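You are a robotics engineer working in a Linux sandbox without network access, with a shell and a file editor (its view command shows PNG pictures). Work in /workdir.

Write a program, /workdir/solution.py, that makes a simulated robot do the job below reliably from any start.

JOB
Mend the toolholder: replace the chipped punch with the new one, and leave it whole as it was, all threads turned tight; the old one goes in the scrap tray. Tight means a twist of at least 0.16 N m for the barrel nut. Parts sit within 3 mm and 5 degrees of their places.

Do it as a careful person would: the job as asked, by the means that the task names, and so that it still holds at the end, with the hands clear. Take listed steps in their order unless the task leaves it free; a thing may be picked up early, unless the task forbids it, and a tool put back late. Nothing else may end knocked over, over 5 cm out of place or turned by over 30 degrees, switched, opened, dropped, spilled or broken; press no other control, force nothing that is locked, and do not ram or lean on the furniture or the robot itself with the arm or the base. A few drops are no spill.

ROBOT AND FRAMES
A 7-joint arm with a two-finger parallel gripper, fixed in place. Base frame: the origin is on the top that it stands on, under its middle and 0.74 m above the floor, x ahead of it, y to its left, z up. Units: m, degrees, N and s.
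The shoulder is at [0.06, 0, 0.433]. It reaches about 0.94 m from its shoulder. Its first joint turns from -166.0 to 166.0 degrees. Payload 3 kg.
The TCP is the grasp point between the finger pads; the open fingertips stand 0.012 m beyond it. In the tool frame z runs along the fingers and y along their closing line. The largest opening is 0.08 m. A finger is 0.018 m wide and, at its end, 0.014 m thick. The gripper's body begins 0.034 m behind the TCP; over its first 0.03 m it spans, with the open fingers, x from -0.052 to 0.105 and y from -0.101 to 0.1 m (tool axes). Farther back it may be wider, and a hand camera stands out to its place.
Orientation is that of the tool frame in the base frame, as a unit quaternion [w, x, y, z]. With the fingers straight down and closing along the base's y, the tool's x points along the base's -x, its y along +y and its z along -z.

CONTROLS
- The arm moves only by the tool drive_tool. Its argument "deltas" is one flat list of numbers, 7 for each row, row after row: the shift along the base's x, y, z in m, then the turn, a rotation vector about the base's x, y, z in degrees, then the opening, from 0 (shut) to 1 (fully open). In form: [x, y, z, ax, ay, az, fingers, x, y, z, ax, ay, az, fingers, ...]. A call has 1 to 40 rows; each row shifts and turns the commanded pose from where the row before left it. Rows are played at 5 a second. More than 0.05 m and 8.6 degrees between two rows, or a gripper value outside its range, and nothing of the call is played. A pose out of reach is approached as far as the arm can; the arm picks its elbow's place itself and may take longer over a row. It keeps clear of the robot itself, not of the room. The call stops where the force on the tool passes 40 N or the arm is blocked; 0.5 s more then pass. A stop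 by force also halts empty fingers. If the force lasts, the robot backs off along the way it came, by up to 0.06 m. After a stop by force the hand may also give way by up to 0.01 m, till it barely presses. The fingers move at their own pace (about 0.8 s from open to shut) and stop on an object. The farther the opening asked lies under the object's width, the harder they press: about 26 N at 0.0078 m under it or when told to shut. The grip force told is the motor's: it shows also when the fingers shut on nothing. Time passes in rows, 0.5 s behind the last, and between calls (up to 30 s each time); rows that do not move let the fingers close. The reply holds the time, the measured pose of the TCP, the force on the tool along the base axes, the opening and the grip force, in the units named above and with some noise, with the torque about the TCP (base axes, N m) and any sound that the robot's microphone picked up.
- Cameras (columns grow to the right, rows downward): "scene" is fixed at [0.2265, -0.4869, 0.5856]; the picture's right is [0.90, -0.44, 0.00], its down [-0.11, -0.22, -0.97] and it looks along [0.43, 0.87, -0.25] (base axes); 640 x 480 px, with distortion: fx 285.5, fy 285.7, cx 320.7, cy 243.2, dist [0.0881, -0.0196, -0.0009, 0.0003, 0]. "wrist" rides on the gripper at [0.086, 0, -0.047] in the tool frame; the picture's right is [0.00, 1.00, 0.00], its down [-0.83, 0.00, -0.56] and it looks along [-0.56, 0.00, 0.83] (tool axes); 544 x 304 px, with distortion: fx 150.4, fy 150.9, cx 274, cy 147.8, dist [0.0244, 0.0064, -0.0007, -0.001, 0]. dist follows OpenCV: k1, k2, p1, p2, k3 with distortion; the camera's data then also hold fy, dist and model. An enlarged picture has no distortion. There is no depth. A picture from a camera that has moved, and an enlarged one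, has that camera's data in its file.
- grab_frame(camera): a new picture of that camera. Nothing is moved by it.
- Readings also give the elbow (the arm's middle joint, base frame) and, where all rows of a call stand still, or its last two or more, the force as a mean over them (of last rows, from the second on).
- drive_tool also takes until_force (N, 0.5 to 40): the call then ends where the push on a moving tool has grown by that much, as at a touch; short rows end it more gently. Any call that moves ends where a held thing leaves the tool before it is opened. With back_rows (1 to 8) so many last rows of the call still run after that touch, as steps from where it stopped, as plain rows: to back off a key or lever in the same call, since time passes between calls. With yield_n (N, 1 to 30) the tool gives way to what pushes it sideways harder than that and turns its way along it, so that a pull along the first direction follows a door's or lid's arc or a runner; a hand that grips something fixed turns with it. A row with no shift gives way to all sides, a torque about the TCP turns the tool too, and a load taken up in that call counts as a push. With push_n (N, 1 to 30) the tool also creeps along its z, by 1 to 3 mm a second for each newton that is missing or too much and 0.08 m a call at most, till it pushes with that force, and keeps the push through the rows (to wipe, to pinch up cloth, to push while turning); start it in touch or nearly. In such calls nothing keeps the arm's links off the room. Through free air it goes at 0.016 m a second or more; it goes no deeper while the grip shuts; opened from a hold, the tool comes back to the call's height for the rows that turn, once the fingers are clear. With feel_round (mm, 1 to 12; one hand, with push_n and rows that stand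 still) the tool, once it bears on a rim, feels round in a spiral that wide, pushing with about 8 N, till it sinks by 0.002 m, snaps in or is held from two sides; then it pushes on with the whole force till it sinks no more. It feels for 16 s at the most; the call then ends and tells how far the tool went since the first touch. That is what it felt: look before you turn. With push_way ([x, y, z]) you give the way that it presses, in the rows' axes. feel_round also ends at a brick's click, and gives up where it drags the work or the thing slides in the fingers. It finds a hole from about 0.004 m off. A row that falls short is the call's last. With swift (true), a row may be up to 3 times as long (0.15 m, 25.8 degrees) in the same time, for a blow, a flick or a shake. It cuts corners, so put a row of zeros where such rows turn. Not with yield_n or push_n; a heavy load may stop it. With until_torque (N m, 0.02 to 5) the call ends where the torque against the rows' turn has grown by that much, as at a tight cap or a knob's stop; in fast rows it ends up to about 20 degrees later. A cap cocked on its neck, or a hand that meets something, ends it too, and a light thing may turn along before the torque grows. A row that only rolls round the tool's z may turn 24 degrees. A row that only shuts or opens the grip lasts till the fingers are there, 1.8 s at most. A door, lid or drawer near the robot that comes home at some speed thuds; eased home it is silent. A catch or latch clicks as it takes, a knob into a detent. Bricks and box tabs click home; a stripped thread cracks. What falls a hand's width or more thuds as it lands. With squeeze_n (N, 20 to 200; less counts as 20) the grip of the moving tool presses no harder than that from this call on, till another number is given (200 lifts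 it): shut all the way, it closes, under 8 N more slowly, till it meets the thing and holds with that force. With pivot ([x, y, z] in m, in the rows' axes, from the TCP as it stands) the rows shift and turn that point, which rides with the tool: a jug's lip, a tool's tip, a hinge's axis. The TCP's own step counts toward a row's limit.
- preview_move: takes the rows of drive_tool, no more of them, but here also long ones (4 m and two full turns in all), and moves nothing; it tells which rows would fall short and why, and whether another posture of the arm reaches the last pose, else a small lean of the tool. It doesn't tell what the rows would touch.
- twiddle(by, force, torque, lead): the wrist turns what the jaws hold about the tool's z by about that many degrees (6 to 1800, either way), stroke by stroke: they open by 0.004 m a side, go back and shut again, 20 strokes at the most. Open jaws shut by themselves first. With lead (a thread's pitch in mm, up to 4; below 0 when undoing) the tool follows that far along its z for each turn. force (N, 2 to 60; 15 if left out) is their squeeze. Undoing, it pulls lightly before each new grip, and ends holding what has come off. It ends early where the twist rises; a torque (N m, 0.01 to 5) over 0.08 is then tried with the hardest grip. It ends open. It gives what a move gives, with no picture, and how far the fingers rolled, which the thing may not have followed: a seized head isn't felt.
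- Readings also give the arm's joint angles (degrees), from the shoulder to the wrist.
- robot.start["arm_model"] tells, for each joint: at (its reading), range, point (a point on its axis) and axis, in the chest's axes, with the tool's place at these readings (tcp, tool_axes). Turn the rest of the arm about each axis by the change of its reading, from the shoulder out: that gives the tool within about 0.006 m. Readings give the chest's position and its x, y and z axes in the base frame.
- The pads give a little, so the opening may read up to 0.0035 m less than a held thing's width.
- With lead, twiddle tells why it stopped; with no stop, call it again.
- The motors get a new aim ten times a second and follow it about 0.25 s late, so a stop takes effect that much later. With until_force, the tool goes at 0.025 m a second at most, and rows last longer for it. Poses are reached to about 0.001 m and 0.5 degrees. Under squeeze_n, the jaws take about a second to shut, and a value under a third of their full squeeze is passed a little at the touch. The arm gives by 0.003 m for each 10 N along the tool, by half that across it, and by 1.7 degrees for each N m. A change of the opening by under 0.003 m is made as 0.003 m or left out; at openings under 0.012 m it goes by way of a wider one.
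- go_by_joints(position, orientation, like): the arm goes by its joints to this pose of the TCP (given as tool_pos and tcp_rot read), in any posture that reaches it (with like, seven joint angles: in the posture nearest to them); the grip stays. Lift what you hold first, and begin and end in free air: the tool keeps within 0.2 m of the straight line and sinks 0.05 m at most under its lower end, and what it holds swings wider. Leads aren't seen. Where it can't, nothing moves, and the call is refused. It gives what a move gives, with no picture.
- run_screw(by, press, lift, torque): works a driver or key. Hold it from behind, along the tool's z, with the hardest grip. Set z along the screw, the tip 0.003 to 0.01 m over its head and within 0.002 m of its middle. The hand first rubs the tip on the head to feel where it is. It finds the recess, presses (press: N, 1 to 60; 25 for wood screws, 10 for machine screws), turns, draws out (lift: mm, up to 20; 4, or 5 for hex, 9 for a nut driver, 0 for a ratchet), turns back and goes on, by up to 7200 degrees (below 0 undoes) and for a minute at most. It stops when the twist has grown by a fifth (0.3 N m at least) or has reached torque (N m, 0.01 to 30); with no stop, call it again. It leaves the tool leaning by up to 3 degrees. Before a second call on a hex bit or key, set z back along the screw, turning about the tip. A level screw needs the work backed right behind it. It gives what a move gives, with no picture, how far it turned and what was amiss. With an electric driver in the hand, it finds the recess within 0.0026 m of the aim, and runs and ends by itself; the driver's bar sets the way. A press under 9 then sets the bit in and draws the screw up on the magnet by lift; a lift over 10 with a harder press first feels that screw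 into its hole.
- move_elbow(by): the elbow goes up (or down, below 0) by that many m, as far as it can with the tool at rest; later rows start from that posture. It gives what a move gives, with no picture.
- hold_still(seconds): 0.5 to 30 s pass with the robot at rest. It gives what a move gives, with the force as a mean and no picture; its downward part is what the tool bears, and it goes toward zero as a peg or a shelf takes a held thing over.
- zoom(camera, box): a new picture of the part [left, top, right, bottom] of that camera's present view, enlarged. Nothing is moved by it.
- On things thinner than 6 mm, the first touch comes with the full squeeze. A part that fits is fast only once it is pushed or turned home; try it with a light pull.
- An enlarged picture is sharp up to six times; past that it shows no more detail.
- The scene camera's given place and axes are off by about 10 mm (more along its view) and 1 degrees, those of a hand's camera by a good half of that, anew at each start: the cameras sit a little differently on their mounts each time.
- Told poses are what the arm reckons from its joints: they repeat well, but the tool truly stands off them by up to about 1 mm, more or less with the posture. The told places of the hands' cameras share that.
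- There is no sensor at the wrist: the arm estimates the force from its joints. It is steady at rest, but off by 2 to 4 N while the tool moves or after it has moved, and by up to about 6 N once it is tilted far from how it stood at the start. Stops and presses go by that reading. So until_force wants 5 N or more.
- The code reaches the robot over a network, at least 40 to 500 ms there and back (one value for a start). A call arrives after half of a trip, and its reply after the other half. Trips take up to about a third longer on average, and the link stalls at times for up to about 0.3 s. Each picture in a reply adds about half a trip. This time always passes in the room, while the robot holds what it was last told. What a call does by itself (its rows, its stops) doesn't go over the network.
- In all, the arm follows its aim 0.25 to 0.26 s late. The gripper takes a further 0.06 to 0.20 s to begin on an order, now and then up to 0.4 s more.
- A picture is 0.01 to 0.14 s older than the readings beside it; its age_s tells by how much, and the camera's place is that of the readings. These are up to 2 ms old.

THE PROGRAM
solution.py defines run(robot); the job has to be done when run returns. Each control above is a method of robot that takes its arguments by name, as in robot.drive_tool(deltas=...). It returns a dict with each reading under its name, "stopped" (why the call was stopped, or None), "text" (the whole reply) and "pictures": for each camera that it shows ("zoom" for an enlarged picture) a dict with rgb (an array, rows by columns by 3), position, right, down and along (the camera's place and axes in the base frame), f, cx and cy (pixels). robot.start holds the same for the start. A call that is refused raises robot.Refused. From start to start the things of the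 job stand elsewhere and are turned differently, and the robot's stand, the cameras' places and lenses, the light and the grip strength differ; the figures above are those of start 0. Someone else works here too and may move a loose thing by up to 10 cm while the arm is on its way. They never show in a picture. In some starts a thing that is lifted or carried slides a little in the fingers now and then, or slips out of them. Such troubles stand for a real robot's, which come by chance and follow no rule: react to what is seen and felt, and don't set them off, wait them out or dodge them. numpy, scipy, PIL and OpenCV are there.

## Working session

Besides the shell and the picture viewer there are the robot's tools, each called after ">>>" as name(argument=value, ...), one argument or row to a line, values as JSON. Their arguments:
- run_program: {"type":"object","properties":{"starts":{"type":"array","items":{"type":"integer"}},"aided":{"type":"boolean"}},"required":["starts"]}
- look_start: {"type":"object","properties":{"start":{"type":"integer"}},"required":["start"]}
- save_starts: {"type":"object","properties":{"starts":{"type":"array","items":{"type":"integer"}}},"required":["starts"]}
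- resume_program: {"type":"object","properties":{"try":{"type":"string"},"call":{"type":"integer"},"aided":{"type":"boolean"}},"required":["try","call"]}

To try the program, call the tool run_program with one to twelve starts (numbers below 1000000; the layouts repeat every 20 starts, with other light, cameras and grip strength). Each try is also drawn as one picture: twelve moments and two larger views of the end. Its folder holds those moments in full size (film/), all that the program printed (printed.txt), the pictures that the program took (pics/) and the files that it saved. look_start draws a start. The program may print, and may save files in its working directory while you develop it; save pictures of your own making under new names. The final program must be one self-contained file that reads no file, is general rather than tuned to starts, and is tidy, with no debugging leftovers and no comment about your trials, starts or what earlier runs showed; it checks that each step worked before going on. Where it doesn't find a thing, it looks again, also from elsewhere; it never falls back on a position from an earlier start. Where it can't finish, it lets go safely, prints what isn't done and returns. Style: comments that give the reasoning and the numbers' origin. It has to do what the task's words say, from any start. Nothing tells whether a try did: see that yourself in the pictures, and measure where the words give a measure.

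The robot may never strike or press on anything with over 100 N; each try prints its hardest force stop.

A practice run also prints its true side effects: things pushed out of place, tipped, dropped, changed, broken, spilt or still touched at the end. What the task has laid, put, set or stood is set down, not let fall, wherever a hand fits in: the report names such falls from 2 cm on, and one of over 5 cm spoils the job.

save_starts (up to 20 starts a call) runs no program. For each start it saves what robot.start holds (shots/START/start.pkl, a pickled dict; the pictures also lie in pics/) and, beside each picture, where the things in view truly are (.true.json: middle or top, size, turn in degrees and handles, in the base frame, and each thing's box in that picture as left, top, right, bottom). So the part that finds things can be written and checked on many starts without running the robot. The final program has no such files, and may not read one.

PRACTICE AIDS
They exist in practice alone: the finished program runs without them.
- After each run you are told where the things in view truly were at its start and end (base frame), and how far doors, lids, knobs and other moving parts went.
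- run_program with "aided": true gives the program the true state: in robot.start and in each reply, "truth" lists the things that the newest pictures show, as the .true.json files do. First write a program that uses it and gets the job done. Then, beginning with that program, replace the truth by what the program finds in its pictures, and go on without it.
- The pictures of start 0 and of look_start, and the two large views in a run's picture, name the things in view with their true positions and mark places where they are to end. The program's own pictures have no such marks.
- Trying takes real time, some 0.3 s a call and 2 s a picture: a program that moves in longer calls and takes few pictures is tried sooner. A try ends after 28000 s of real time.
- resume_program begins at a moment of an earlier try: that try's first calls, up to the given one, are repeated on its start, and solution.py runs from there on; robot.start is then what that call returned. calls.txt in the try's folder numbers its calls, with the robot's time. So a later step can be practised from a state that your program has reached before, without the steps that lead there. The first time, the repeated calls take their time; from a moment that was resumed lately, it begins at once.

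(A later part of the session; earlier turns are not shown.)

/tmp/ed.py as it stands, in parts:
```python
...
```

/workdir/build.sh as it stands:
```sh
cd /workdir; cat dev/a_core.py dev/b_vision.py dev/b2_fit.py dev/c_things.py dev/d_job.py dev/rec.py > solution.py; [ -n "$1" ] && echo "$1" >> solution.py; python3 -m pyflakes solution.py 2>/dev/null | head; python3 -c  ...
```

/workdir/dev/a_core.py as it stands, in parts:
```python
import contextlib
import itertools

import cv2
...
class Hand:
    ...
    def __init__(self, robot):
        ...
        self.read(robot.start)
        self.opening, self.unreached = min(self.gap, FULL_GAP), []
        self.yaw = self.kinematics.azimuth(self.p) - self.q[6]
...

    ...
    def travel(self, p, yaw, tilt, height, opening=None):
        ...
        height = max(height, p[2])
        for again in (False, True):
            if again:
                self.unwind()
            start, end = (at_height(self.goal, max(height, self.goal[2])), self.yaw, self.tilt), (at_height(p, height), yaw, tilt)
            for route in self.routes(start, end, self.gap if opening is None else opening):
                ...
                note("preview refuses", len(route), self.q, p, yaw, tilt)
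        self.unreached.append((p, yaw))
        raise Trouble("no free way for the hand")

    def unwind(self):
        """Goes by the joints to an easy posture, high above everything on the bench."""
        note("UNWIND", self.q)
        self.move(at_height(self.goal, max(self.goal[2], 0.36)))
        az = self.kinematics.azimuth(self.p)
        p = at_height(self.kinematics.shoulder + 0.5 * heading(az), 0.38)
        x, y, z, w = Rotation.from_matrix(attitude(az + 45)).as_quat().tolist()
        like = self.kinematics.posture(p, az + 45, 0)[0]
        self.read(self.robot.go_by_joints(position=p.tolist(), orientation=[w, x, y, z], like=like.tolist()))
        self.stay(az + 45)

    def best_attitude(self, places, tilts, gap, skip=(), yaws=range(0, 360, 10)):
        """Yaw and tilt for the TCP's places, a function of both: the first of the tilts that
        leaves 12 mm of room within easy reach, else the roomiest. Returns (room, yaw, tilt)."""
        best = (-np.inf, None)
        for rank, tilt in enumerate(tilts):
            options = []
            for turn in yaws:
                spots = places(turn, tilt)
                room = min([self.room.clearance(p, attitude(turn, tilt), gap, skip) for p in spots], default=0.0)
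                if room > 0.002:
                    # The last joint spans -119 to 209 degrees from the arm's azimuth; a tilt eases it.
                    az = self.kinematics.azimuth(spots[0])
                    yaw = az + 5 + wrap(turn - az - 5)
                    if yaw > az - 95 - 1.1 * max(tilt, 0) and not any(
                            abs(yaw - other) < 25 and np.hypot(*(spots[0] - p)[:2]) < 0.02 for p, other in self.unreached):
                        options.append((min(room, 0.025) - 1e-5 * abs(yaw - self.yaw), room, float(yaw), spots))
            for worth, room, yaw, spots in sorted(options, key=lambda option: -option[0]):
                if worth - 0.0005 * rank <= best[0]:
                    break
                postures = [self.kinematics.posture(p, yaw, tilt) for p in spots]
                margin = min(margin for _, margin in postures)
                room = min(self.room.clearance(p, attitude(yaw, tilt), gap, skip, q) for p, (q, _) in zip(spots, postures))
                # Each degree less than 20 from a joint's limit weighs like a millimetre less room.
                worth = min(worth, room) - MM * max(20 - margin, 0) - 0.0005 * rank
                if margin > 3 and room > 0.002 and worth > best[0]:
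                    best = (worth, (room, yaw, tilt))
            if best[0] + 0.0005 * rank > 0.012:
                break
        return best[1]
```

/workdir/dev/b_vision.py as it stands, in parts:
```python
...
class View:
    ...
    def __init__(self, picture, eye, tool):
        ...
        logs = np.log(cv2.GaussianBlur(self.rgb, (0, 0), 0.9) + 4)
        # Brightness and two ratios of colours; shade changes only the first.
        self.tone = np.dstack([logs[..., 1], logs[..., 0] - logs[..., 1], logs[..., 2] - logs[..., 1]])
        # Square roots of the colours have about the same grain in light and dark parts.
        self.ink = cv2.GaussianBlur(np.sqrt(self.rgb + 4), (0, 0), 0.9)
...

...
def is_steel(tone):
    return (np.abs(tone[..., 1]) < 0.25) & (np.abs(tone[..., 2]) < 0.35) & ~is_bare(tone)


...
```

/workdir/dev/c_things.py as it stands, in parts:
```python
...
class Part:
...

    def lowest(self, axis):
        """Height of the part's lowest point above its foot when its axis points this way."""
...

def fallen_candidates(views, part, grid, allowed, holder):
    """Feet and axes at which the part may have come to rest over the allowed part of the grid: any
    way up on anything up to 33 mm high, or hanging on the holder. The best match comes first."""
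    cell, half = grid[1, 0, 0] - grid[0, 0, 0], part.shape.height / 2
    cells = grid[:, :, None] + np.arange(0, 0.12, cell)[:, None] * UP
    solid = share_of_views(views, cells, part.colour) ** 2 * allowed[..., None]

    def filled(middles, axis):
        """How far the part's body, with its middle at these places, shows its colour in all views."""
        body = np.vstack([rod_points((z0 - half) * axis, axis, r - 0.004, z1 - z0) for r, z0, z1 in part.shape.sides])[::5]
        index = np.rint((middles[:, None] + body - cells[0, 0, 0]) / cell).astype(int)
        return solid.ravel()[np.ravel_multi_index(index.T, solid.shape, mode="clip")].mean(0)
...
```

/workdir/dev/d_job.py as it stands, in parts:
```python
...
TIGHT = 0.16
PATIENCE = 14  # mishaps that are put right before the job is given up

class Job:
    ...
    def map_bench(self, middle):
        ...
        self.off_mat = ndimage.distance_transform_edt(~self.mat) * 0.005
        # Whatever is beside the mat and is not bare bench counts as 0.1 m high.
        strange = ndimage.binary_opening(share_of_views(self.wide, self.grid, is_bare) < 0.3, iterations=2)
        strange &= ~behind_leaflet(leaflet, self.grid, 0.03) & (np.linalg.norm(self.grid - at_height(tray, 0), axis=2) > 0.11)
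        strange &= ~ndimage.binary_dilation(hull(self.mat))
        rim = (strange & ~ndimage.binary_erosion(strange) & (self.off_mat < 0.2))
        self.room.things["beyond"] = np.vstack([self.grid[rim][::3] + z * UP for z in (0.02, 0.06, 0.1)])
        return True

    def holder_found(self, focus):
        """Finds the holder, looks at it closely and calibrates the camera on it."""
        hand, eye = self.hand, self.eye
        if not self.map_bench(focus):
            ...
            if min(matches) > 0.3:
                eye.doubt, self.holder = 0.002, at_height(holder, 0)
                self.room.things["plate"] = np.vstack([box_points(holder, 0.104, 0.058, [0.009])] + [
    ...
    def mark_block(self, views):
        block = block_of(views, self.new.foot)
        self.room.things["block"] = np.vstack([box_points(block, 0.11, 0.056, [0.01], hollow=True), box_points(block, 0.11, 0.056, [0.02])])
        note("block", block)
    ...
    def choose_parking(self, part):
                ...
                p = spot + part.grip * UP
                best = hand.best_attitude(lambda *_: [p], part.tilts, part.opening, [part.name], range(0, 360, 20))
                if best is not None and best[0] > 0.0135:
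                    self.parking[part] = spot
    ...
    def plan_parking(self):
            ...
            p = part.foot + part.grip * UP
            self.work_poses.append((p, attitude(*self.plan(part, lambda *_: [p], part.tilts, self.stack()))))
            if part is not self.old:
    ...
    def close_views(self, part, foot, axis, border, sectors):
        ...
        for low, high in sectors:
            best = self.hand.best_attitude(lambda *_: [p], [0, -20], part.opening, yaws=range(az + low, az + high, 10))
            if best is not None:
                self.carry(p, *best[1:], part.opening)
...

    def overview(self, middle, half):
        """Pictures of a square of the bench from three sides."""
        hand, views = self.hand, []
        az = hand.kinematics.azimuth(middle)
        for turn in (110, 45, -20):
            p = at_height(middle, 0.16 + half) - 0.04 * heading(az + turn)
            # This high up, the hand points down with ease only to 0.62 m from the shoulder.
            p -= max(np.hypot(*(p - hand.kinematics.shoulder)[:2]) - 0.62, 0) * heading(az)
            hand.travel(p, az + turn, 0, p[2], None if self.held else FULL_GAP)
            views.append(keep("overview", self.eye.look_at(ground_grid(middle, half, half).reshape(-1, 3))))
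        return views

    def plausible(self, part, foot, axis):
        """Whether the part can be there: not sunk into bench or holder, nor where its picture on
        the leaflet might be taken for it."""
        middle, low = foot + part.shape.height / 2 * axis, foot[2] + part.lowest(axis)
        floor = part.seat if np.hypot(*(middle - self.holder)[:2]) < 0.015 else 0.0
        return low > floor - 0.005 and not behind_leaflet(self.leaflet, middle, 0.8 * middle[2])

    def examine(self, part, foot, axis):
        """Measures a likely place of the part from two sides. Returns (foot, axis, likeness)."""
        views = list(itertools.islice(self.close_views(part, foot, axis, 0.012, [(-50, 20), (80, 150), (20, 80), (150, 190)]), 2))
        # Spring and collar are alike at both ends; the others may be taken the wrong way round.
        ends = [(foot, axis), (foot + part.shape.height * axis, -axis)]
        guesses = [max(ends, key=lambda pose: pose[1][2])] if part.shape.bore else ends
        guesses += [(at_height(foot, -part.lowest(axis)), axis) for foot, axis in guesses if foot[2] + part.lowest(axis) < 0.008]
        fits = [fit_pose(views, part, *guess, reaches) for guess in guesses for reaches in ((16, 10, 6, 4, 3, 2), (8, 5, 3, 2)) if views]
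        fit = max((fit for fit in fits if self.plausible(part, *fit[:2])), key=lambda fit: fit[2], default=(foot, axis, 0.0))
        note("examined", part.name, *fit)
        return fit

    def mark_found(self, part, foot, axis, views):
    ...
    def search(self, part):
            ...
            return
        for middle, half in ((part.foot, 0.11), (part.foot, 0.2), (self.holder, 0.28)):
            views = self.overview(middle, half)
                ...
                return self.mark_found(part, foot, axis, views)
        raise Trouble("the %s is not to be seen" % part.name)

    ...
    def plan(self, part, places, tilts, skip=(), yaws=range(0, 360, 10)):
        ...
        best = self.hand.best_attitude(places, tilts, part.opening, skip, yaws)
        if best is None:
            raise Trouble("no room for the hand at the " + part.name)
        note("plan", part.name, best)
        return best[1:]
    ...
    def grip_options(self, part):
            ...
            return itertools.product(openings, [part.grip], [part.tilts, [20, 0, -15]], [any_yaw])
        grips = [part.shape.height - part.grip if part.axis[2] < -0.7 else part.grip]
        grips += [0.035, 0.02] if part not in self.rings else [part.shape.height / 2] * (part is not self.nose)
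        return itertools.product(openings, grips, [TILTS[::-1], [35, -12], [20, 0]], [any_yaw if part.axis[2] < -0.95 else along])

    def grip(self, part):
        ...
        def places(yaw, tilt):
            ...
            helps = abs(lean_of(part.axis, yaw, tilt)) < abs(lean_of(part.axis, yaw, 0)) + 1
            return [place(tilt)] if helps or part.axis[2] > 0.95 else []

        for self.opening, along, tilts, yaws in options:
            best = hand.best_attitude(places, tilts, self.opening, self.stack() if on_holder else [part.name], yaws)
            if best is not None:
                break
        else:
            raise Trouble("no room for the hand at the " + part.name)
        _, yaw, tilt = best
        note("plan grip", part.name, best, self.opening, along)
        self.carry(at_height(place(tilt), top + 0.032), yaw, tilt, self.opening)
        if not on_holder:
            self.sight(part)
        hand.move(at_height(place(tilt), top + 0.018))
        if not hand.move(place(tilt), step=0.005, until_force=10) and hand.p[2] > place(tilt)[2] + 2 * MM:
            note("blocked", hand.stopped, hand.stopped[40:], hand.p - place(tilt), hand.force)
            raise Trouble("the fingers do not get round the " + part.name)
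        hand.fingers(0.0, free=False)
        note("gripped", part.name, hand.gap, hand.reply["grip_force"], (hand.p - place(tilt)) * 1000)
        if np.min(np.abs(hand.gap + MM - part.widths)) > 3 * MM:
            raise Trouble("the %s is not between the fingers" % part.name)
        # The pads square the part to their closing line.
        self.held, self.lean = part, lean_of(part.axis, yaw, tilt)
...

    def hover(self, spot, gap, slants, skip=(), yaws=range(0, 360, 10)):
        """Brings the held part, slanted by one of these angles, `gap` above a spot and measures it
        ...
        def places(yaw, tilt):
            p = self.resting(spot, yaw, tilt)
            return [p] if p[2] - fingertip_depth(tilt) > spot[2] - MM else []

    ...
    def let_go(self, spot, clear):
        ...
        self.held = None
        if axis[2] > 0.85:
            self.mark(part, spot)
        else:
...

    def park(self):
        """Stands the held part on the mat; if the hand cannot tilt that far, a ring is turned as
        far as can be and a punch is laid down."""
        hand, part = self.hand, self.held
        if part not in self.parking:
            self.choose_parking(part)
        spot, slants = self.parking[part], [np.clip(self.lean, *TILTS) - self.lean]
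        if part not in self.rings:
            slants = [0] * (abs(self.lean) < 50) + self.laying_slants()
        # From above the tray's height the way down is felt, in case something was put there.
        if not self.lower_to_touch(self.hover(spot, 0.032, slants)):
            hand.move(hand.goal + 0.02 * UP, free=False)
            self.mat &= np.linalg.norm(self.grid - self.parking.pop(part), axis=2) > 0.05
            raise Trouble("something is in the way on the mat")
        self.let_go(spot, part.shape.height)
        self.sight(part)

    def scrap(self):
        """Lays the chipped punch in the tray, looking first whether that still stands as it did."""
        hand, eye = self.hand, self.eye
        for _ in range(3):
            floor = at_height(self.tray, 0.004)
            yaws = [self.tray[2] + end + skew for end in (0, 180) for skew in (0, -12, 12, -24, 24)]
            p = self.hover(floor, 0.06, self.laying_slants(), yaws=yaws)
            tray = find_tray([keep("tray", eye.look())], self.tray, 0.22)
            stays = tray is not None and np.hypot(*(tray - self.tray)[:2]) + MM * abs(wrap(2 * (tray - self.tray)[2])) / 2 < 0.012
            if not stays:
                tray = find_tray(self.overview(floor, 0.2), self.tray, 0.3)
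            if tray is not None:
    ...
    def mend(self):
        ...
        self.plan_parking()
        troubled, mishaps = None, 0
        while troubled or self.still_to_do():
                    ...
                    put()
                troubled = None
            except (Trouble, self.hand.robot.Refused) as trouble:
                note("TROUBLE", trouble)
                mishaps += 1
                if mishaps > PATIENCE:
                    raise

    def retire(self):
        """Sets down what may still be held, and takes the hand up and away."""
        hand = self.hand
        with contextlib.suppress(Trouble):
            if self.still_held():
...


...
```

```bash
cd /workdir; cat > /tmp/e.py <<'E'
exec(open('/tmp/ed.py').read())
e=Ed('a_core.py')
e.sub("self.opening, self.unreached = min(self.gap, FULL_GAP), []","self.opening = min(self.gap, FULL_GAP)\n        self.failures = []  # places and yaws that the hand did not get to")
e.sub('''        for again in (False, True):
            if again:
                self.unwind()
''','''        for again in (False, True):
            if again or abs(self.q[2]) > 70 or self.q[5] < 0:
                self.unwind()
''')
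e.sub("self.unreached.append((p, yaw))","self.failures.append((p, yaw))")
e.between("    def unwind(self):","    def best_attitude",'''    def unwind(self):
        """Goes by the joints to an easy posture, high above everything on the bench. Stages of
        45 degrees at most are taken even where the wrist has to flip back."""
        note("UNWIND", self.q)
        self.move(at_height(self.goal, max(self.goal[2], 0.38)))
        az = self.kinematics.azimuth(self.p)
        easy = self.kinematics.posture(at_height(self.kinematics.shoulder + 0.5 * heading(az), 0.42), az + 45, 0)[0]
        for q in np.linspace(self.q, easy, int(np.abs(easy - self.q).max() / 45) + 2)[1:]:
            p, R = self.kinematics.forward(q)[:2]
            x, y, z, w = Rotation.from_matrix(R).as_quat().tolist()
            self.read(self.robot.go_by_joints(position=p.tolist(), orientation=[w, x, y, z], like=q.tolist()))
            self.stay(az + 45)

''')
i=e.s.index("    def best_attitude")
e.s=e.s[:i]+'''    def best_attitude(self, places, tilts, gap, skip=(), yaws=range(0, 360, 10)):
        """Yaw and tilt for the TCP, whose place (or None) is a function of both: the first of the
        tilts that leaves 12 mm of room within easy reach, else the roomiest. Returns (room, yaw,
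        tilt), or None. Poor reach and earlier failures are taken off the room."""
        best = None
        for rank, tilt in enumerate(tilts):
            options = []
            for turn in yaws:
                p, R = places(turn, tilt), attitude(turn, tilt)
                # The leaflet leans, so the way down may be narrower than its end.
                room = 0.0 if p is None else min(self.room.clearance(at_height(p, z), R, gap, skip)
                                                 for z in np.arange(p[2], max(p[2], 0.15) + 0.02, 0.04))
                if room > 0.002:
                    # The last joint spans -119 to 209 degrees from the arm's azimuth; a tilt eases it.
                    az = self.kinematics.azimuth(p)
                    yaw = float(az + 5 + wrap(turn - az - 5))
                    failed = sum(abs(yaw - other) < 25 and np.hypot(*(p - q)[:2]) < 0.012 for q, other in self.failures)
                    if yaw > az - 95 - 1.1 * max(tilt, 0):
                        options.append((min(room, 0.025), 0.015 * failed + 0.0005 * rank + 1e-5 * abs(yaw - self.yaw), yaw, p))
            for room, loss, yaw, p in sorted(options, key=lambda option: option[1] - option[0]):
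                if best and room - loss <= best[0]:
                    break
                q, margin = self.kinematics.posture(p, yaw, tilt)
                room = min(room, self.room.clearance(p, attitude(yaw, tilt), gap, skip, q))
                # Each degree less than 20 from a joint's limit weighs like a millimetre less room.
                loss += MM * max(20 - margin, 0)
                if margin > 3 and room > 0.002 and (not best or room - loss > best[0]):
                    best = (room - loss, yaw, tilt)
            if best and best[0] + 0.0005 * rank > 0.012:
                break
        return best
'''
e.save()

e=Ed('b_vision.py')
e.sub('''        # Brightness and two ratios of colours; shade changes only the first.
        self.tone = np.dstack([logs[..., 1], logs[..., 0] - logs[..., 1], logs[..., 2] - logs[..., 1]])
''','''        # Brightness, two ratios of colours that shade leaves alone, and brightness over the mat's.
        tone = np.dstack([logs[..., 1], logs[..., 0] - logs[..., 1], logs[..., 2] - logs[..., 1]])
        mat = tone[is_mat(tone), 0]
        self.tone = np.dstack([tone, tone[..., 0] - np.median(mat if len(mat) else tone[..., 0])])
''')
e.sub('''    return (np.abs(tone[..., 1]) < 0.25) & (np.abs(tone[..., 2]) < 0.35) & ~is_bare(tone)''','''    """Where it mirrors the mat, steel has the mat's colour but not its brightness."""
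    grey = (np.abs(tone[..., 1]) < 0.25) & (np.abs(tone[..., 2]) < 0.35)
    return grey & ~is_wood(tone) & ~(is_mat(tone) & (np.abs(tone[..., 3]) < 0.5))''')
e.save()

e=Ed('c_things.py')
e.sub('''    def lowest(self, axis):''','''    def body(self, axis):
        """Points within the part's walls, from its middle."""
        return np.vstack([rod_points((z0 - self.shape.height / 2) * axis, axis, r - 0.004, z1 - z0)
                          for r, z0, z1 in self.shape.sides])[::5]

    def lowest(self, axis):''')
e.sub('''def fallen_candidates(views, part, grid, allowed, holder):
    """Feet and axes at which the part may have come to rest over the allowed part of the grid: any
    way up on anything up to 33 mm high, or hanging on the holder. The best match comes first."""
    cell, half = grid[1, 0, 0] - grid[0, 0, 0], part.shape.height / 2
    cells = grid[:, :, None] + np.arange(0, 0.12, cell)[:, None] * UP
    solid = share_of_views(views, cells, part.colour) ** 2 * allowed[..., None]
''','''def fallen_candidates(views, part, grid, is_free, holder):
    """Feet and axes at which the part may have come to rest in the free space over the grid: any
    way up on anything up to 33 mm high, or hanging on the holder. The best match comes first."""
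    cell, half = grid[1, 0, 0] - grid[0, 0, 0], part.shape.height / 2
    cells = grid[:, :, None] + np.arange(0, 0.12, cell)[:, None] * UP
    solid = share_of_views(views, cells, part.colour) ** 2 * is_free(cells)
''')
e.sub('''        body = np.vstack([rod_points((z0 - half) * axis, axis, r - 0.004, z1 - z0) for r, z0, z1 in part.shape.sides])[::5]
        index = np.rint((middles[:, None] + body - cells[0, 0, 0]) / cell).astype(int)''','''        index = np.rint((middles[:, None] + part.body(axis) - cells[0, 0, 0]) / cell).astype(int)''')
e.save()

e=Ed('d_job.py')
e.sub("PATIENCE = 14  # mishaps that are put right before the job is given up","PATIENCE = 45  # steps and recoveries before the job is given up; it takes 10 without a mishap")
e.between("        # Whatever is beside the mat and","        return True\n\n    def holder_found",'''        strange = ndimage.binary_opening(share_of_views(self.wide, self.grid, is_bare) < 0.3, iterations=2)
        strange &= ~behind_leaflet(leaflet, self.grid, 0.03) & (np.linalg.norm(self.grid - at_height(tray, 0), axis=2) > 0.11)
        strange &= ~ndimage.binary_dilation(hull(self.mat))
        self.own_ground = ~strange & (self.off_mat < 0.2)
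        # What is beside the mat and is not bare bench counts as 0.1 m high, or if white as a leaflet.
        white = ndimage.binary_opening(strange & (share_of_views(self.wide, self.grid, is_white) > 0.9), iterations=6)
        self.room.things["beyond"] = np.vstack([
            self.grid[patch & ~ndimage.binary_erosion(patch) & (self.off_mat < 0.2)][::3] + z * UP
            for patch, heights in ((strange, (0.02, 0.06, 0.1)), (white, (0.14, 0.18, 0.22, 0.26))) for z in heights])
''')
e.sub("eye.doubt, self.holder = 0.002, at_height(holder, 0)","eye.doubt, self.plate, self.holder = 0.002, holder, at_height(holder, 0)")
e.sub('''        block = block_of(views, self.new.foot)
''','''        self.block = block = block_of(views, self.new.foot)
''')
e.sub("lambda *_: [p], part.tilts, part.opening, [part.name], range(0, 360, 20))\n                if best is not None and best[0] > 0.0135:","lambda *_: p, part.tilts, part.opening, [part.name], range(0, 360, 20))\n                if best and best[0] > 0.012:")
e.sub("self.plan(part, lambda *_: [p], part.tilts, self.stack())","self.plan(part, lambda *_: p, part.tilts, self.stack())")
e.sub('''best_attitude(lambda *_: [p], [0, -20], part.opening, yaws=range(az + low, az + high, 10))
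            if best is not None:''','''best_attitude(lambda *_: p, [0, -20], part.opening, yaws=range(az + low, az + high, 10))
            if best:''')
e.between("    def overview(self","    def examine(",'''    def overview(self, middle, half):
        """Pictures of a square of the bench from three sides and from above the leaflet's height.
        There the hand points down with ease between 0.42 and 0.62 m from the shoulder."""
        hand, views, shoulder = self.hand, [], self.hand.kinematics.shoulder
        az, reach = hand.kinematics.azimuth(middle), np.hypot(*(middle - shoulder)[:2])
        p = at_height(shoulder + np.clip(reach, 0.42, 0.62) * heading(az), 0.3 + 0.06 * bool(self.held))
        for turn in (110, 45, -20) if reach > 0.36 else (170, 125, 80):
            hand.travel(p - 0.04 * heading(az + turn), az + turn, 0, p[2], None if self.held else FULL_GAP)
            views.append(keep("overview", self.eye.look_at(ground_grid(middle, half, half).reshape(-1, 3))))
        return views

    def is_free(self, points, part):
        """Which points the part could take up: over this job's share of the bench, outside the
        known things, and not where a picture on the leaflet might be taken for it."""
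        index = np.clip(np.rint((points - self.grid[0, 0])[..., :2] / 0.005).astype(int), 0, len(self.grid) - 1)
        free = self.own_ground[index[..., 0], index[..., 1]] & (points[..., 2] > -0.002) & ~behind_leaflet(self.leaflet, points, 0.005)
        for place, half in ((self.plate, [0.051, 0.028, 0.011]), (self.block, [0.055, 0.028, 0.022])):
            free &= np.any(np.abs((points - at_height(place, 0)) @ frame(UP, place[2])) > half, -1)
        others = [(other.foot, other.axis, other.width / 2 - MM, other.shape.height) for other in self.parts if other is not part]
        for foot, axis, radius, length in others + [(self.holder, UP, 0.016, 0.039)]:
            local = (points - foot) @ frame(axis)
            free &= (np.hypot(local[..., 0], local[..., 1]) > radius) | (local[..., 2] < 0) | (local[..., 2] > length)
        return free

    def plausible(self, part, foot, axis):
        """Whether the part can be there: in free space, and not sunk into bench or holder."""
        middle, low = foot + part.shape.height / 2 * axis, foot[2] + part.lowest(axis)
        floor = part.seat if np.hypot(*(middle - self.holder)[:2]) < 0.015 else 0.0
        return low > floor - 0.005 and self.is_free(middle + part.body(axis), part).mean() > 0.75

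''')
e.between("        for middle, half in ((part.foot, 0.11)","        raise Trouble(\"the %s is not to be seen",'''        tiles = ground_grid(part.foot, 0.36, 0.18).reshape(-1, 3)
        for middle in tiles[np.argsort(np.linalg.norm(tiles - part.foot, axis=1), kind="stable")]:
            if self.is_free(ground_grid(middle, 0.09, 0.01, 0.04), part).mean() < 0.05:
                continue
            views, fits = self.overview(middle, 0.11), []
            note("searching", part.name, repr([float(v) for v in middle.round(4)]))
            poses = fallen_candidates(views, part, ground_grid(middle, 0.132, 0.003), lambda p: self.is_free(p, part), self.holder)
            for foot, axis in [pose for pose in poses if self.plausible(part, *pose)][:3]:
                fits.append(self.examine(part, foot, axis))
                if fits[-1][2] > 0.6:
                    break
            foot, axis, like = max(fits, key=lambda fit: fit[2], default=(None, None, 0.0))
            if like > SURE:
                return self.mark_found(part, foot, axis, views)
''')
e.sub('''        if best is None:
            raise Trouble("no room for the hand at the " + part.name)
        note("plan", part.name, best)''','''        if not best:
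            raise Trouble("no room for the hand at the " + part.name)
        note("plan", part.name, best)''')
e.sub('''        grips = [part.shape.height - part.grip if part.axis[2] < -0.7 else part.grip]
        grips += [0.035, 0.02] if part not in self.rings else [part.shape.height / 2] * (part is not self.nose)
''','''        # The nut is so heavy that it would swivel in the pads unless taken near its middle.
        grips = [0.033 if part is self.nut else part.shape.height - part.grip if part.axis[2] < -0.7 else part.grip]
        grips += [0.035, 0.02, 0.07] if part not in self.rings else [part.shape.height / 2] * (part is not self.nose)
''')
e.sub('''            return [place(tilt)] if helps or part.axis[2] > 0.95 else []

        for self.opening, along, tilts, yaws in options:
            best = hand.best_attitude(places, tilts, self.opening, self.stack() if on_holder else [part.name], yaws)
            if best is not None:
                break
        else:
            raise Trouble("no room for the hand at the " + part.name)
        _, yaw, tilt = best
        note("plan grip", part.name, best, self.opening, along)
''','''            return place(tilt) if helps or part.axis[2] > 0.95 else None

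        plans = []
        for opening, along, tilts, yaws in options:
            best = hand.best_attitude(places, tilts, opening, self.stack() if on_holder else [part.name], yaws)
            plans += [(*best, opening, along)] if best else []
            if best and best[0] > 0.006:
                break
        if not plans:
            raise Trouble("no room for the hand at the " + part.name)
        _, yaw, tilt, self.opening, along = max(plans)
        note("plan grip", part.name, max(plans), len(plans))
''')
e.sub('''        hand.move(at_height(place(tilt), top + 0.018))
        if not hand.move(place(tilt), step=0.005, until_force=10) and hand.p[2] > place(tilt)[2] + 2 * MM:
            note("blocked", hand.stopped, hand.stopped[40:], hand.p - place(tilt), hand.force)
            raise Trouble("the fingers do not get round the " + part.name)
        hand.fingers(0.0, free=False)
        note("gripped", part.name, hand.gap, hand.reply["grip_force"], (hand.p - place(tilt)) * 1000)
        if np.min(np.abs(hand.gap + MM - part.widths)) > 3 * MM:
            raise Trouble("the %s is not between the fingers" % part.name)
''','''        hand.move(at_height(place(tilt), top + 0.018))
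        if hand.move(place(tilt), step=0.005, until_force=10) or hand.p[2] < place(tilt)[2] + 2 * MM:
            hand.fingers(0.0, free=False)
        note("gripped", part.name, hand.gap, hand.reply["grip_force"], (hand.p - place(tilt)) * 1000, hand.stopped)
        if np.min(np.abs(hand.gap + MM - part.widths)) > 3 * MM or hand.opening:
            hand.failures.append((place(tilt), yaw))
            raise Trouble("the fingers do not get round the " + part.name)
''')
e.sub('''    def hover(self, spot, gap, slants, skip=(), yaws=range(0, 360, 10)):''','''    def hover(self, spot, gap, slants, skip=(), yaws=range(0, 360, 10), suits=lambda axis: True):''')
e.sub('''            return [p] if p[2] - fingertip_depth(tilt) > spot[2] - MM else []''','''            return p if p[2] - fingertip_depth(tilt) > spot[2] - MM and suits(attitude(yaw, tilt) @ self.held_axis()) else None''')
e.sub('''        if axis[2] > 0.85:
            self.mark(part, spot)''','''        if part.stands(axis):
            self.mark(part, spot)''')
e.between("    def park(self):","    def scrap(self):",'''    def park(self):
        """Stands the held part on the mat. If the hand cannot tilt that far, a ring is turned as far
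        as can be and a punch is laid down, such that the hand can take it again with a tilt."""
        hand, part = self.hand, self.held
        if part not in self.parking:
            self.choose_parking(part)
        spot = self.parking[part]

        @functools.cache
        def can_be_taken(way):
            return any(hand.best_attitude(lambda *_: spot + (part.width / 2 + 0.006) * UP, [tilt], part.opening + 0.02, yaws=[yaw])
                       for tilt, yaw in zip(TILTS, (way + 180, way)) if -60 < wrap(yaw - hand.kinematics.azimuth(spot)) < 160)

        if part in self.rings:
            beyond = np.clip(self.lean, *TILTS) - self.lean
            slants = [slant for slant in np.linspace(0, beyond, int(abs(beyond) / 5) + 1 + (beyond != 0)) if -40 < self.lean + slant < 66]
        else:
            slants = [0] * (abs(self.lean) < 50) + self.laying_slants()
        # From above the tray's height the way down is felt, in case something was put there.
        p = self.hover(spot, 0.032, slants, suits=lambda axis: part.stands(axis) or can_be_taken(round(bearing(axis), -1)))
        if not self.lower_to_touch(p):
            hand.move(hand.goal + 0.02 * UP, free=False)
            self.mat &= np.linalg.norm(self.grid - self.parking.pop(part), axis=2) > 0.05
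            raise Trouble("something is in the way on the mat")
        self.let_go(spot, part.shape.height)
        self.sight(part)

''')
e.between("        troubled, mishaps = None, 0","    def retire",'''        troubled = None
        for _ in range(PATIENCE):
            try:
                if troubled:
                    self.recover(troubled)
                else:
                    troubled, put = self.still_to_do()[0]
                    self.fetch(troubled)
                    put()
                troubled = None
                if not self.still_to_do():
                    return
            except (Trouble, self.hand.robot.Refused) as trouble:
                note("TROUBLE", trouble)
                print("Trying again:", trouble)
        raise Trouble("too many mishaps")

''')
e.sub('''                print("Trying again:", trouble)\n''','')
e.save()
Ed('c_things.py').sub('''    def lowest(self, axis):''','''    def stands(self, axis):
        """Whether the part, let go with its axis this way, rights itself: 5 degrees inside its tipping angle."""
        return np.arccos(min(axis[2], 1)) < np.arctan2(self.shape.radius, self.shape.height / 2) - np.radians(5)

    def lowest(self, axis):''').save()
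Ed('a_core.py').sub("import contextlib\n","import contextlib\nimport functools\n").save()
e=Ed('offjob.py'); e.sub("job.holder=at_height(holder,0);","job.plate=holder; job.holder=at_height(holder,0);").save()
E
python3 /tmp/e.py; sh build.sh; cat /tmp/plan.py; ls -d runs/0{19,20,25,26}* | tr '\n' ' '
```

```text
import sys
exec(open('/workdir/dev/offjob.py').read())
LOG=[]
def note(*a): LOG.append(a)
def one(n):
    run=('019_start%d' if n<12 else '020_start%d')%n
    t=time.time(); job,eye,V=offjob(run,n); t1=time.time(); out=[]
    try:
        job.plan_parking(); t2=time.time()
        out.append('park '+' '.join('%.0f'%(1000*np.linalg.norm(s-job.holder)) for s in job.parking.values()))
        def take(part):
            yaw,tilt,along,place=job.grip_pose(part); job.hand.yaw=yaw
            job.held,job.lean=part,lean_of(part.axis,yaw,tilt); job.held_foot=(part.foot-place())@attitude(yaw,tilt); job.room.things.pop(part.name)
            return '%.0f/%.0f/%.0f'%(LOG[-1][2][0]*1000,yaw-job.hand.kinematics.azimuth(part.foot),tilt)
        def put(spot,slants,skip=(),yaws=range(0,360,10)):
            part=job.held; yaw,tilt=job.plan(part,lambda y,t:[job.resting(spot,y,t)],[[job.lean+s for s in slants]],skip,yaws); job.hand.yaw=yaw
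            job.held=None; job.mark(part,spot); return '>%.0f/%.0f/%.0f'%(LOG[-1][2][0]*1000,yaw-job.hand.kinematics.azimuth(spot),tilt)
        for part in job.rings: out.append(take(part)+put(job.parking[part],[0]))
        a=take(job.old); out.append(a+put(at_height(job.tray,.004),job.laying_slants(),yaws=[job.tray[2] + end + skew for end in (0, 180) for skew in (0, -12, 12, -24, 24)]))
        job.room.things.pop(job.old.name)
        for part in [job.new]+job.rings[::-1]:
            a=take(part); out.append(a+put(job.holder+part.seat*UP,[0],job.stack()))
    except Trouble as e: out.append('TROUBLE %s'%e); t2=t1
    return '%2d %.0fs '%(n,t2-t1)+' '.join(out)
from multiprocessing import Pool
with Pool(8) as P:
    for r in P.map(one,range(20)): print(r)
runs/019_start0 runs/019_start1 runs/019_start10 runs/019_start11 runs/019_start2 runs/019_start3 runs/019_start4 runs/019_start5 runs/019_start6 runs/019_start7 runs/019_start8 runs/019_start9 runs/020_start12 runs/020_start13 runs/020_start14 runs/020_start15 runs/020_start16 runs/020_start17 runs/020_start18 runs/020_start19 runs/020_start24 runs/020_start26 runs/020_start28 runs/020_start29 runs/025_start0 runs/025_start10 runs/025_start14 runs/025_start15 runs/025_start16 runs/025_start19 runs/025_start26 runs/025_start28 runs/025_start29 runs/025_start4 runs/025_start6 runs/025_start8 runs/026_start100 runs/026_start101 runs/026_start102 runs/026_start103 runs/026_start104 runs/026_start105 runs/026_start106 runs/026_start107 runs/026_start108 runs/026_start109 runs/026_start110 runs/026_start111 
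```

```bash
cd /workdir; cat > dev/dry.py <<'E'
# dry run of the planning with random fallen poses: dry.py drops seeds layouts...
import sys, os, traceback
os.environ['OMP_NUM_THREADS']='1'; os.environ['OPENBLAS_NUM_THREADS']='1'
exec(open('/workdir/dev/offjob.py').read())
LOG=[]
def note(*a): LOG.append(a)
def base(n):
    f='/tmp/job%d.pkl'%n
    return offjob(('019_start%d' if n<12 else '020_start%d')%n,n)[0]
def dry(n,seed,drops,force=None):
    LOG.clear(); job=base(n); h=job.hand; K=h.kinematics; rng=np.random.default_rng(1000*seed+n); S=dict(drops=0,true={},steps=[],gap=0)
    class R_:
        class Refused(Exception): pass
        def preview_move(s,deltas): return dict(text='ok')
        def go_by_joints(s,**k): h.q=np.array(k['like']); h.p,h.R=K.forward(h.q)[:2]; return None
    h.robot=R_(); h.read=lambda r:None
    def play(poses,free=True,**k):
        for p,yaw,tilt,o in poses: h.q=K.solve(p,attitude(yaw,tilt),h.q,6)[0]
        h.p=h.goal=h.aim=p; h.R=h.aim_R=attitude(yaw,tilt); h.yaw,h.tilt,h.opening=yaw,tilt,o; h.gap=o or S['gap']; h.stopped=None; return True
    h.play=play; play([(at_height(job.holder,.2),job.facing,0,.08)]*5); h.q=K.posture(h.p,h.yaw,0)[0]
    job.sight=lambda part:None; job.check_hold=lambda:None; job.unscrew=lambda:None
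    job.tighten=lambda:setattr(job,'twist',.3)
    job.lower_to_touch=lambda p,force=8:h.move(p)
    job.seen_in_holder=lambda part:True
    def search(part):
        if part in S['true']: job.mark(part,*S['true'].pop(part))
    job.search=search
    def scrap():
        floor=at_height(job.tray,.004); h.move(job.hover(floor,.06,job.laying_slants(),yaws=[job.tray[2]+e+s for e in (0,180) for s in (0,-12,12,-24,24)])); job.let_go(floor,.08)
    job.scrap=scrap; fetch=job.fetch
    def f(part):
        S['gap']=part.width; fetch(part); S['steps'].append(part.name.split()[-1][:3]+('' if part.axis is UP else '/%.0f'%job.lean))
        if S['drops']<drops and (part.name==force if force else rng.random()<.25):
            S['drops']+=1; kind=rng.choice(['lie','lie','up','inv']) if part in job.rings else 'lie'
            for _ in range(1000):
                a=UP if kind=='up' else -UP if kind=='inv' else unit(heading(rng.uniform(0,360))-UP*{'stripper nose':.26,'chipped punch':.05,'new punch':.05}.get(part.name,0))
                m=at_height(h.p,0)+np.r_[rng.normal(0,.07,2),0]; foot=m-at_height(part.shape.height/2*a,part.lowest(a)); o=part.outline(foot,a)
                others=job.room.points([part.name]); others=others[np.linalg.norm(others-m,axis=1)<.15]
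                if job.is_free(o,part).all() and (not len(others) or np.linalg.norm(o[:,None]-others,axis=2).min()>.005) and np.hypot(*(m-job.tray*[1,1,0])[:2])>.045: break
            S['true'][part]=(foot,a); S['steps'].append('DROP:%s@%s'%(kind,m[:2].round(2))); h.gap=0; raise Trouble('drop')
    job.fetch=f; job.survey=lambda:None; t=time.time()
    try: job.mend(); res='ok'
    except Trouble as e: res='FAIL'
    except Exception: res=traceback.format_exc()
    tr=[str(a[1]) for a in LOG if a[0]=='TROUBLE' and str(a[1])!='drop']
    rooms=[a[2][0] for a in LOG if a[0] in('plan','plan grip')]
    return job,'%2d/%d %s %.0fs minroom %.0f | %s | %s'%(n,seed,res,time.time()-t,1000*min(rooms,default=0),' '.join(S['steps'][:30]),{k[-32:]:tr.count(k) for k in set(tr)})
def w(a): return dry(*a)[1]
if __name__=='__main__':
    from multiprocessing import Pool
    drops=int(sys.argv[1]); force=sys.argv[4] if len(sys.argv)>4 else None
    with Pool(2) as P:
        for r in P.imap(w,[(n,s,drops,force) for s in eval(sys.argv[2]) for n in eval(sys.argv[3])]): print(r,flush=True)
E
time python3 dev/dry.py 0 "[0]" "range(20)"
```

```text
 0/0 ok 7s minroom 11 | nut nos spr col pun pun col spr nos nut | {}
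 1/0 ok 12s minroom 11 | nut nos spr col pun pun col spr nos nut | {}
 2/0 ok 8s minroom 12 | nut nos spr col pun pun col spr nos nut | {}
 3/0 ok 7s minroom 11 | nut nos spr col pun pun col spr nos nut | {}
 4/0 ok 16s minroom 7 | nut nos spr col pun pun col spr nos nut | {}
 5/0 ok 9s minroom 11 | nut nos spr col pun pun col spr nos nut | {}
 6/0 ok 6s minroom 12 | nut nos spr col pun pun col spr nos nut | {}
 7/0 ok 7s minroom 12 | nut nos spr col pun pun col spr nos nut | {}
 8/0 ok 9s minroom 7 | nut nos spr col pun pun col spr nos nut | {}
 9/0 ok 6s minroom 2 | nut nos spr col pun pun col spr nos nut | {}
10/0 ok 6s minroom 11 | nut nos spr col pun pun col spr nos nut | {}
11/0 ok 9s minroom 10 | nut nos spr col pun pun col spr nos nut | {}
12/0 ok 6s minroom 10 | nut nos spr col pun pun col spr nos nut | {}
13/0 ok 10s minroom 11 | nut nos spr col pun pun col spr nos nut | {}
14/0 ok 6s minroom 11 | nut nos spr col pun pun col spr nos nut | {}
15/0 ok 7s minroom 11 | nut nos spr col pun pun col spr nos nut | {}
16/0 ok 6s minroom 11 | nut nos spr col pun pun col spr nos nut | {}
17/0 ok 12s minroom 12 | nut nos spr col pun pun col spr nos nut | {}
18/0 ok 8s minroom 12 | nut nos spr col pun pun col spr nos nut | {}
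19/0 ok 10s minroom 11 | nut nos spr col pun pun col spr nos nut | {}
real	2m0.721s
user	3m45.553s
sys	0m2.666s
```

```bash
cd /workdir; time python3 dev/dry.py 3 "[1,2]" "range(20)" 2>&1 | cut -c1-330
```

```text
 0/1 FAIL 35s minroom 6 | nut nos spr col DROP:up@[0.06 0.49] col pun pun col spr DROP:up@[0.21 0.27] spr nos nut DROP:inv@[-0.09  0.46] nut/-132 | {'arrel nut has to be gripped anew': 1, 'm for the hand at the barrel nut': 29}
 1/1 FAIL 18s minroom 14 | nut nos DROP:up@[0.3  0.52] nos DROP:lie@[0.26 0.49] nos/-57 DROP:inv@[0.4  0.48] nos/-132 | {'or the hand at the stripper nose': 38}
 2/1 FAIL 30s minroom 12 | nut nos spr col pun pun col DROP:inv@[0.28 0.46] col/-132 | {'for the hand at the punch collar': 36, 'ch collar has to be gripped anew': 1}
 3/1 FAIL 22s minroom 11 | nut DROP:up@[0.08 0.56] nut nos spr col pun pun col DROP:lie@[0.13 0.64] | {'for the hand at the punch collar': 18}
 4/1 FAIL 51s minroom 7 | nut DROP:lie@[0.19 0.6 ] nut/68 nos DROP:lie@[0.22 0.44] nos/-70 | {'or the hand at the stripper nose': 40}
 5/1 FAIL 35s minroom 24 | nut DROP:inv@[0.33 0.61] nut/-132 DROP:inv@[0.46 0.47] nut/-132 | {'m for the hand at the barrel nut': 41}
 6/1 ok 9s minroom 12 | nut nos spr col DROP:up@[0.39 0.52] col pun pun col spr nos DROP:inv@[0.34 0.38] nos/-132 DROP:inv@[0.35 0.43] nos/-132 nos/68 nos nut | {'pper nose has to be gripped anew': 2}
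 7/1 ok 10s minroom 3 | nut DROP:up@[0.05 0.47] nut nos spr col pun pun col spr DROP:inv@[0.14 0.3 ] spr/-132 spr/78 spr nos nut | {'er spring has to be gripped anew': 2}
 8/1 FAIL 22s minroom 15 | nut DROP:lie@[0.33 0.46] nut/-42 nos spr DROP:inv@[0.24 0.51] spr/-132 DROP:inv@[0.17 0.39] spr/-132 | {' the hand at the stripper spring': 37}
 9/1 ok 6s minroom 0 | nut DROP:up@[0.24 0.51] nut nos spr DROP:lie@[0.28 0.56] spr/90 col pun DROP:lie@[0.29 0.63] pun/-93 pun col spr nos nut | {}
10/1 ok 7s minroom 11 | nut DROP:up@[0.53 0.21] nut nos spr col pun DROP:lie@[0.53 0.17] pun/-45 DROP:lie@[0.64 0.19] pun/-58 pun col spr nos nut | {}
11/1 FAIL 25s minroom 2 | nut nos spr DROP:up@[0.29 0.55] spr col pun pun col DROP:lie@[0.03 0.39] col/-55 DROP:lie@[0.03 0.5 ] | {'for the hand at the punch collar': 17}
12/1 FAIL 37s minroom 3 | nut nos spr DROP:lie@[0.26 0.44] spr/78 DROP:inv@[0.39 0.37] spr/-132 col DROP:lie@[0.23 0.47] col/-90 | {'for the hand at the punch collar': 36}
13/1 FAIL 32s minroom 11 | nut nos DROP:inv@[0.19 0.47] nos/-132 DROP:up@[0.1  0.37] nos spr col pun pun DROP:lie@[0.44 0.8 ] | {'om for the hand at the new punch': 17}
14/1 ok 6s minroom 7 | nut nos spr col pun pun DROP:lie@[0.18 0.61] pun/81 col spr nos nut | {}
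15/1 FAIL 26s minroom 10 | nut nos spr col DROP:inv@[0.03 0.5 ] col/158 | {'for the hand at the punch collar': 40}
16/1 ok 9s minroom 11 | nut DROP:inv@[0.26 0.66] nut/168 nut/-42 nos spr col pun pun col DROP:lie@[0.27 0.53] col/68 col spr nos nut | {'ch collar has to be gripped anew': 1}
17/1 FAIL 30s minroom -3 | nut nos spr col pun DROP:lie@[0.31 0.55] pun/-93 | {'or the hand at the chipped punch': 39}
18/1 ok 8s minroom 12 | nut nos spr col pun pun col spr nos nut | {}
19/1 FAIL 36s minroom 7 | nut DROP:lie@[0.24 0.54] nut/-90 | {'m for the hand at the barrel nut': 43}
 0/2 FAIL 17s minroom 3 | nut nos spr DROP:lie@[0.13 0.59] spr/-90 col pun DROP:lie@[0.15 0.61] pun/93 | {'or the hand at the chipped punch': 37}
 1/2 FAIL 41s minroom 15 | nut nos DROP:lie@[0.27 0.53] nos/83 | {'or the hand at the stripper nose': 42}
 2/2 ok 10s minroom 4 | nut nos spr col DROP:up@[0.23 0.64] col DROP:up@[0.22 0.54] col pun DROP:lie@[0.09 0.53] pun/-73 pun col spr nos nut | {}
 3/2 FAIL 19s minroom 11 | nut nos spr col pun pun DROP:lie@[0.27 0.68] pun/-73 | {'om for the hand at the new punch': 38}
 4/2 FAIL 75s minroom 7 | nut nos spr col pun pun DROP:lie@[0.48 0.74] | {'om for the hand at the new punch': 19}
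 5/2 ok 10s minroom 10 | nut nos spr col pun DROP:lie@[0.35 0.6 ] pun/81 pun col DROP:up@[0.34 0.59] col spr nos nut | {}
 6/2 FAIL 29s minroom 6 | nut nos spr col pun pun col DROP:inv@[0.29 0.47] col/168 | {'for the hand at the punch collar': 36, 'ch collar has to be gripped anew': 1}
 7/2 ok 12s minroom 3 | nut nos spr DROP:inv@[0.22 0.45] spr/-132 col DROP:up@[0.13 0.44] col pun DROP:lie@[0.1  0.48] pun/93 pun col spr/-55 spr nos nut | {'er spring has to be gripped anew': 1}
 8/2 FAIL 37s minroom 9 | nut nos spr col DROP:lie@[0.3  0.59] col/-42 DROP:lie@[0.29 0.64] col/-90 | {'for the hand at the punch collar': 38}
 9/2 FAIL 16s minroom 7 | nut DROP:lie@[0.18 0.53] nut/78 DROP:up@[0.15 0.56] nut nos DROP:inv@[0.25 0.57] nos/-132 | {'or the hand at the stripper nose': 38}
10/2 FAIL 25s minroom 8 | nut DROP:inv@[0.67 0.46] nut/168 | {'m for the hand at the barrel nut': 43}
11/2 FAIL 71s minroom -5 | nut nos spr col DROP:lie@[0.27 0.57] col/-70 pun pun DROP:lie@[0.34 0.73] pun/-73 DROP:lie@[0.47 0.89] | {'om for the hand at the new punch': 17}
12/2 FAIL 24s minroom 21 | nut DROP:lie@[0.19 0.45] nut/-90 | {'m for the hand at the barrel nut': 43}
13/2 FAIL 23s minroom 18 | nut nos spr DROP:up@[0.18 0.54] spr DROP:inv@[0.08 0.54] spr/-132 | {' the hand at the stripper spring': 39}
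14/2 ok 6s minroom 11 | nut nos spr col pun pun col spr nos nut | {}
15/2 FAIL 39s minroom 11 | nut nos DROP:lie@[0.12 0.55] nos/-57 | {'or the hand at the stripper nose': 42}
16/2 ok 6s minroom 11 | nut nos spr col pun pun col spr nos nut | {}
17/2 ok 10s minroom 12 | nut nos spr col pun DROP:lie@[0.32 0.49] pun/-45 DROP:lie@[0.34 0.44] pun/-45 pun col spr nos nut | {}
18/2 FAIL 16s minroom 20 | nut nos DROP:lie@[0.08 0.58] nos/-105 | {'or the hand at the stripper nose': 42}
19/2 FAIL 23s minroom 24 | nut DROP:lie@[0.11 0.53] | {'m for the hand at the barrel nut': 22}
real	9m10.615s
user	17m50.037s
sys	0m2.884s
```

```bash
cd /workdir; python3 - <<'E'
exec(open('/tmp/ed.py').read())
Ed('dry.py').sub("def note(*a): LOG.append(a)","""class Stuck(Exception): pass
def note(*a):
    LOG.append(a)
    if a[0]=='TROUBLE' and [str(b[1]) for b in LOG if b[0]=='TROUBLE'][-5:].count(str(a[1]))==5 and str(a[1])!='drop': raise Stuck()""").sub("except Trouble as e: res='FAIL'","except (Trouble,Stuck) as e: res='FAIL'").save()
E
cat > /tmp/d.py <<'E'
__name__='x'
exec(open('/workdir/dev/dry.py').read())
job,r=dry(5,1,3); print(r); h=job.hand; part=job.held; spot=job.parking[part]; az=h.kinematics.azimuth(spot); print(spot,az,job.lean,job.held_foot,job.holder)
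for t in (48,-22):
    print(t,[(y,round(1000*b[0])) for y in range(-170,190,10) for b in [h.best_attitude(lambda *_: spot + (part.width / 2 + 0.006) * UP,[t],part.opening+.02,yaws=[az+y])] if b])
for t in (-37,-22):
    print(t,[(y,round(1000*b[0])) for y in range(-170,190,10) for b in [h.best_attitude(lambda y,t: job.resting(spot,y,t),[t],part.opening,yaws=[az+y])] if b])
plot(job)
E
python3 /tmp/d.py
```

```text
 5/1 FAIL 6s minroom 24 | nut DROP:inv@[0.33 0.61] nut/-132 DROP:inv@[0.46 0.47] nut/-132 | {'m for the hand at the barrel nut': 5}
[0.0347 0.6478 0.    ] 92.24463836787717 -132.0 [ 0.0245  0.     -0.0221] [0.2547 0.6578 0.    ]
48 [(-140, 25), (-130, 25), (-120, 18), (-110, 13), (-100, 6), (-90, 2), (110, 1), (120, 2), (130, 10), (140, 13), (150, 12), (160, 14), (170, 1)]
-22 [(0, 17), (10, 16), (20, 14), (30, 14), (40, 13), (50, 9), (60, 6), (70, 5), (80, 0)]
-37 []
-22 [(0, 17), (10, 16), (20, 15), (30, 14), (40, 13), (50, 7), (60, 5), (70, 5)]
```

```bash
cd /workdir; cat > /tmp/d.py <<'E'
__name__='x'
exec(open('/workdir/dev/dry.py').read())
job=base(5); h=job.hand; K=h.kinematics; print(K.low,K.high)
print('          '+''.join('%-6d'%y for y in range(-180,200,60)))
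for r in (.3,.4,.5,.6,.7,.8):
    for t in (-37,-22,-12,0,20,35,48,60,75):
        p=at_height(K.shoulder+r*heading(80),.025); s=''
        for y in range(-180,200,10):
            m=K.posture(p,80+y,t)[1]; s+='.' if m<3 else 'o' if m<15 else '#'
        print('%.1f %4d  %s'%(r,t,s))
E
python3 /tmp/d.py
```

```text
[-164.  -99.  -50.    6. -164.    5. -209.] [164.  99.  50. 174. 164. 179. 119.]
          -180  -120  -60   0     60    120   180   
0.3  -37  ......oooo...........ooooooooo########
0.3  -22  ...oo#oooooooooo..ooooooooooooooo#####
0.3  -12  .oo#oooooooooooo##ooooooooooooooo#####
0.3    0  ooooooooooooooooooo###################
0.3   20  ooo###########ooooooooo############ooo
0.3   35  ..oo#############################oo...
0.3   48  ooo###############################oo..
0.3   60  ####################################oo
0.3   75  ######################################
0.4  -37  ......ooooo.........oooooooooo########
0.4  -22  ....ooooooooooooooooooooooooooo#######
0.4  -12  ...oo#ooooooooooooooooooooooooo#######
0.4    0  oo#####oo#oooo#oo..o##################
0.4   20  ###########oo###########oo#########ooo
0.4   35  ..o###############################oo..
0.4   48  ..o###############################o...
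0.4   60  oo#################################o..
0.4   75  #################...#################o
0.5  -37  ......ooooo...ooo.....ooo.oooo########
0.5  -22  .....ooooooooooooooooooooooo##########
0.5  -12  ...oooo##oooooooooooooooooooo#########
0.5    0  ..oo######oooooo....ooooooo###########
0.5   20  o##################################ooo
0.5   35  oo#################################ooo
0.5   48  ..o###############################o...
0.5   60  .oo###############.###############oo..
0.5   75  o#############..o...o..#############oo
0.6  -37  .......ooooo...ooooooo.o.ooo##########
0.6  -22  ......oooooooooooooooooooo############
0.6  -12  ....oooo###ooo..o####..ooo############
0.6    0  ...oo#################################
0.6   20  o###################################oo
0.6   35  ####################################oo
0.6   48  .o##############o...o##############o..
0.6   60  ..o##########o.........o##########o...
0.6   75  oo#########o.............o#########oo.
0.7  -37  ........oooooo..ooooo.oooo####o.......
0.7  -22  .......oooo##ooooooooooo##########oooo
0.7  -12  ......oo#######ooooooo################
0.7    0  ....oo################################
0.7   20  ..o#################################oo
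0.7   35  oo##########o...........o###########oo
0.7   48  oo#########...............#########ooo
0.7   60  ..########.................########...
0.7   75  .o######o...................o######o..
0.8  -37  ............ooooooooooooo.............
0.8  -22  ............oo##o##oo##oo.............
0.8  -12  .............ooo#####ooo..............
0.8    0  ......................................
0.8   20  ....ooo.......................ooo###oo
0.8   35  .o####o.......................o####ooo
0.8   48  .o####o.......................o####oo.
0.8   60  .o####o.......................o####o..
0.8   75  .o###o.........................o###o..
```

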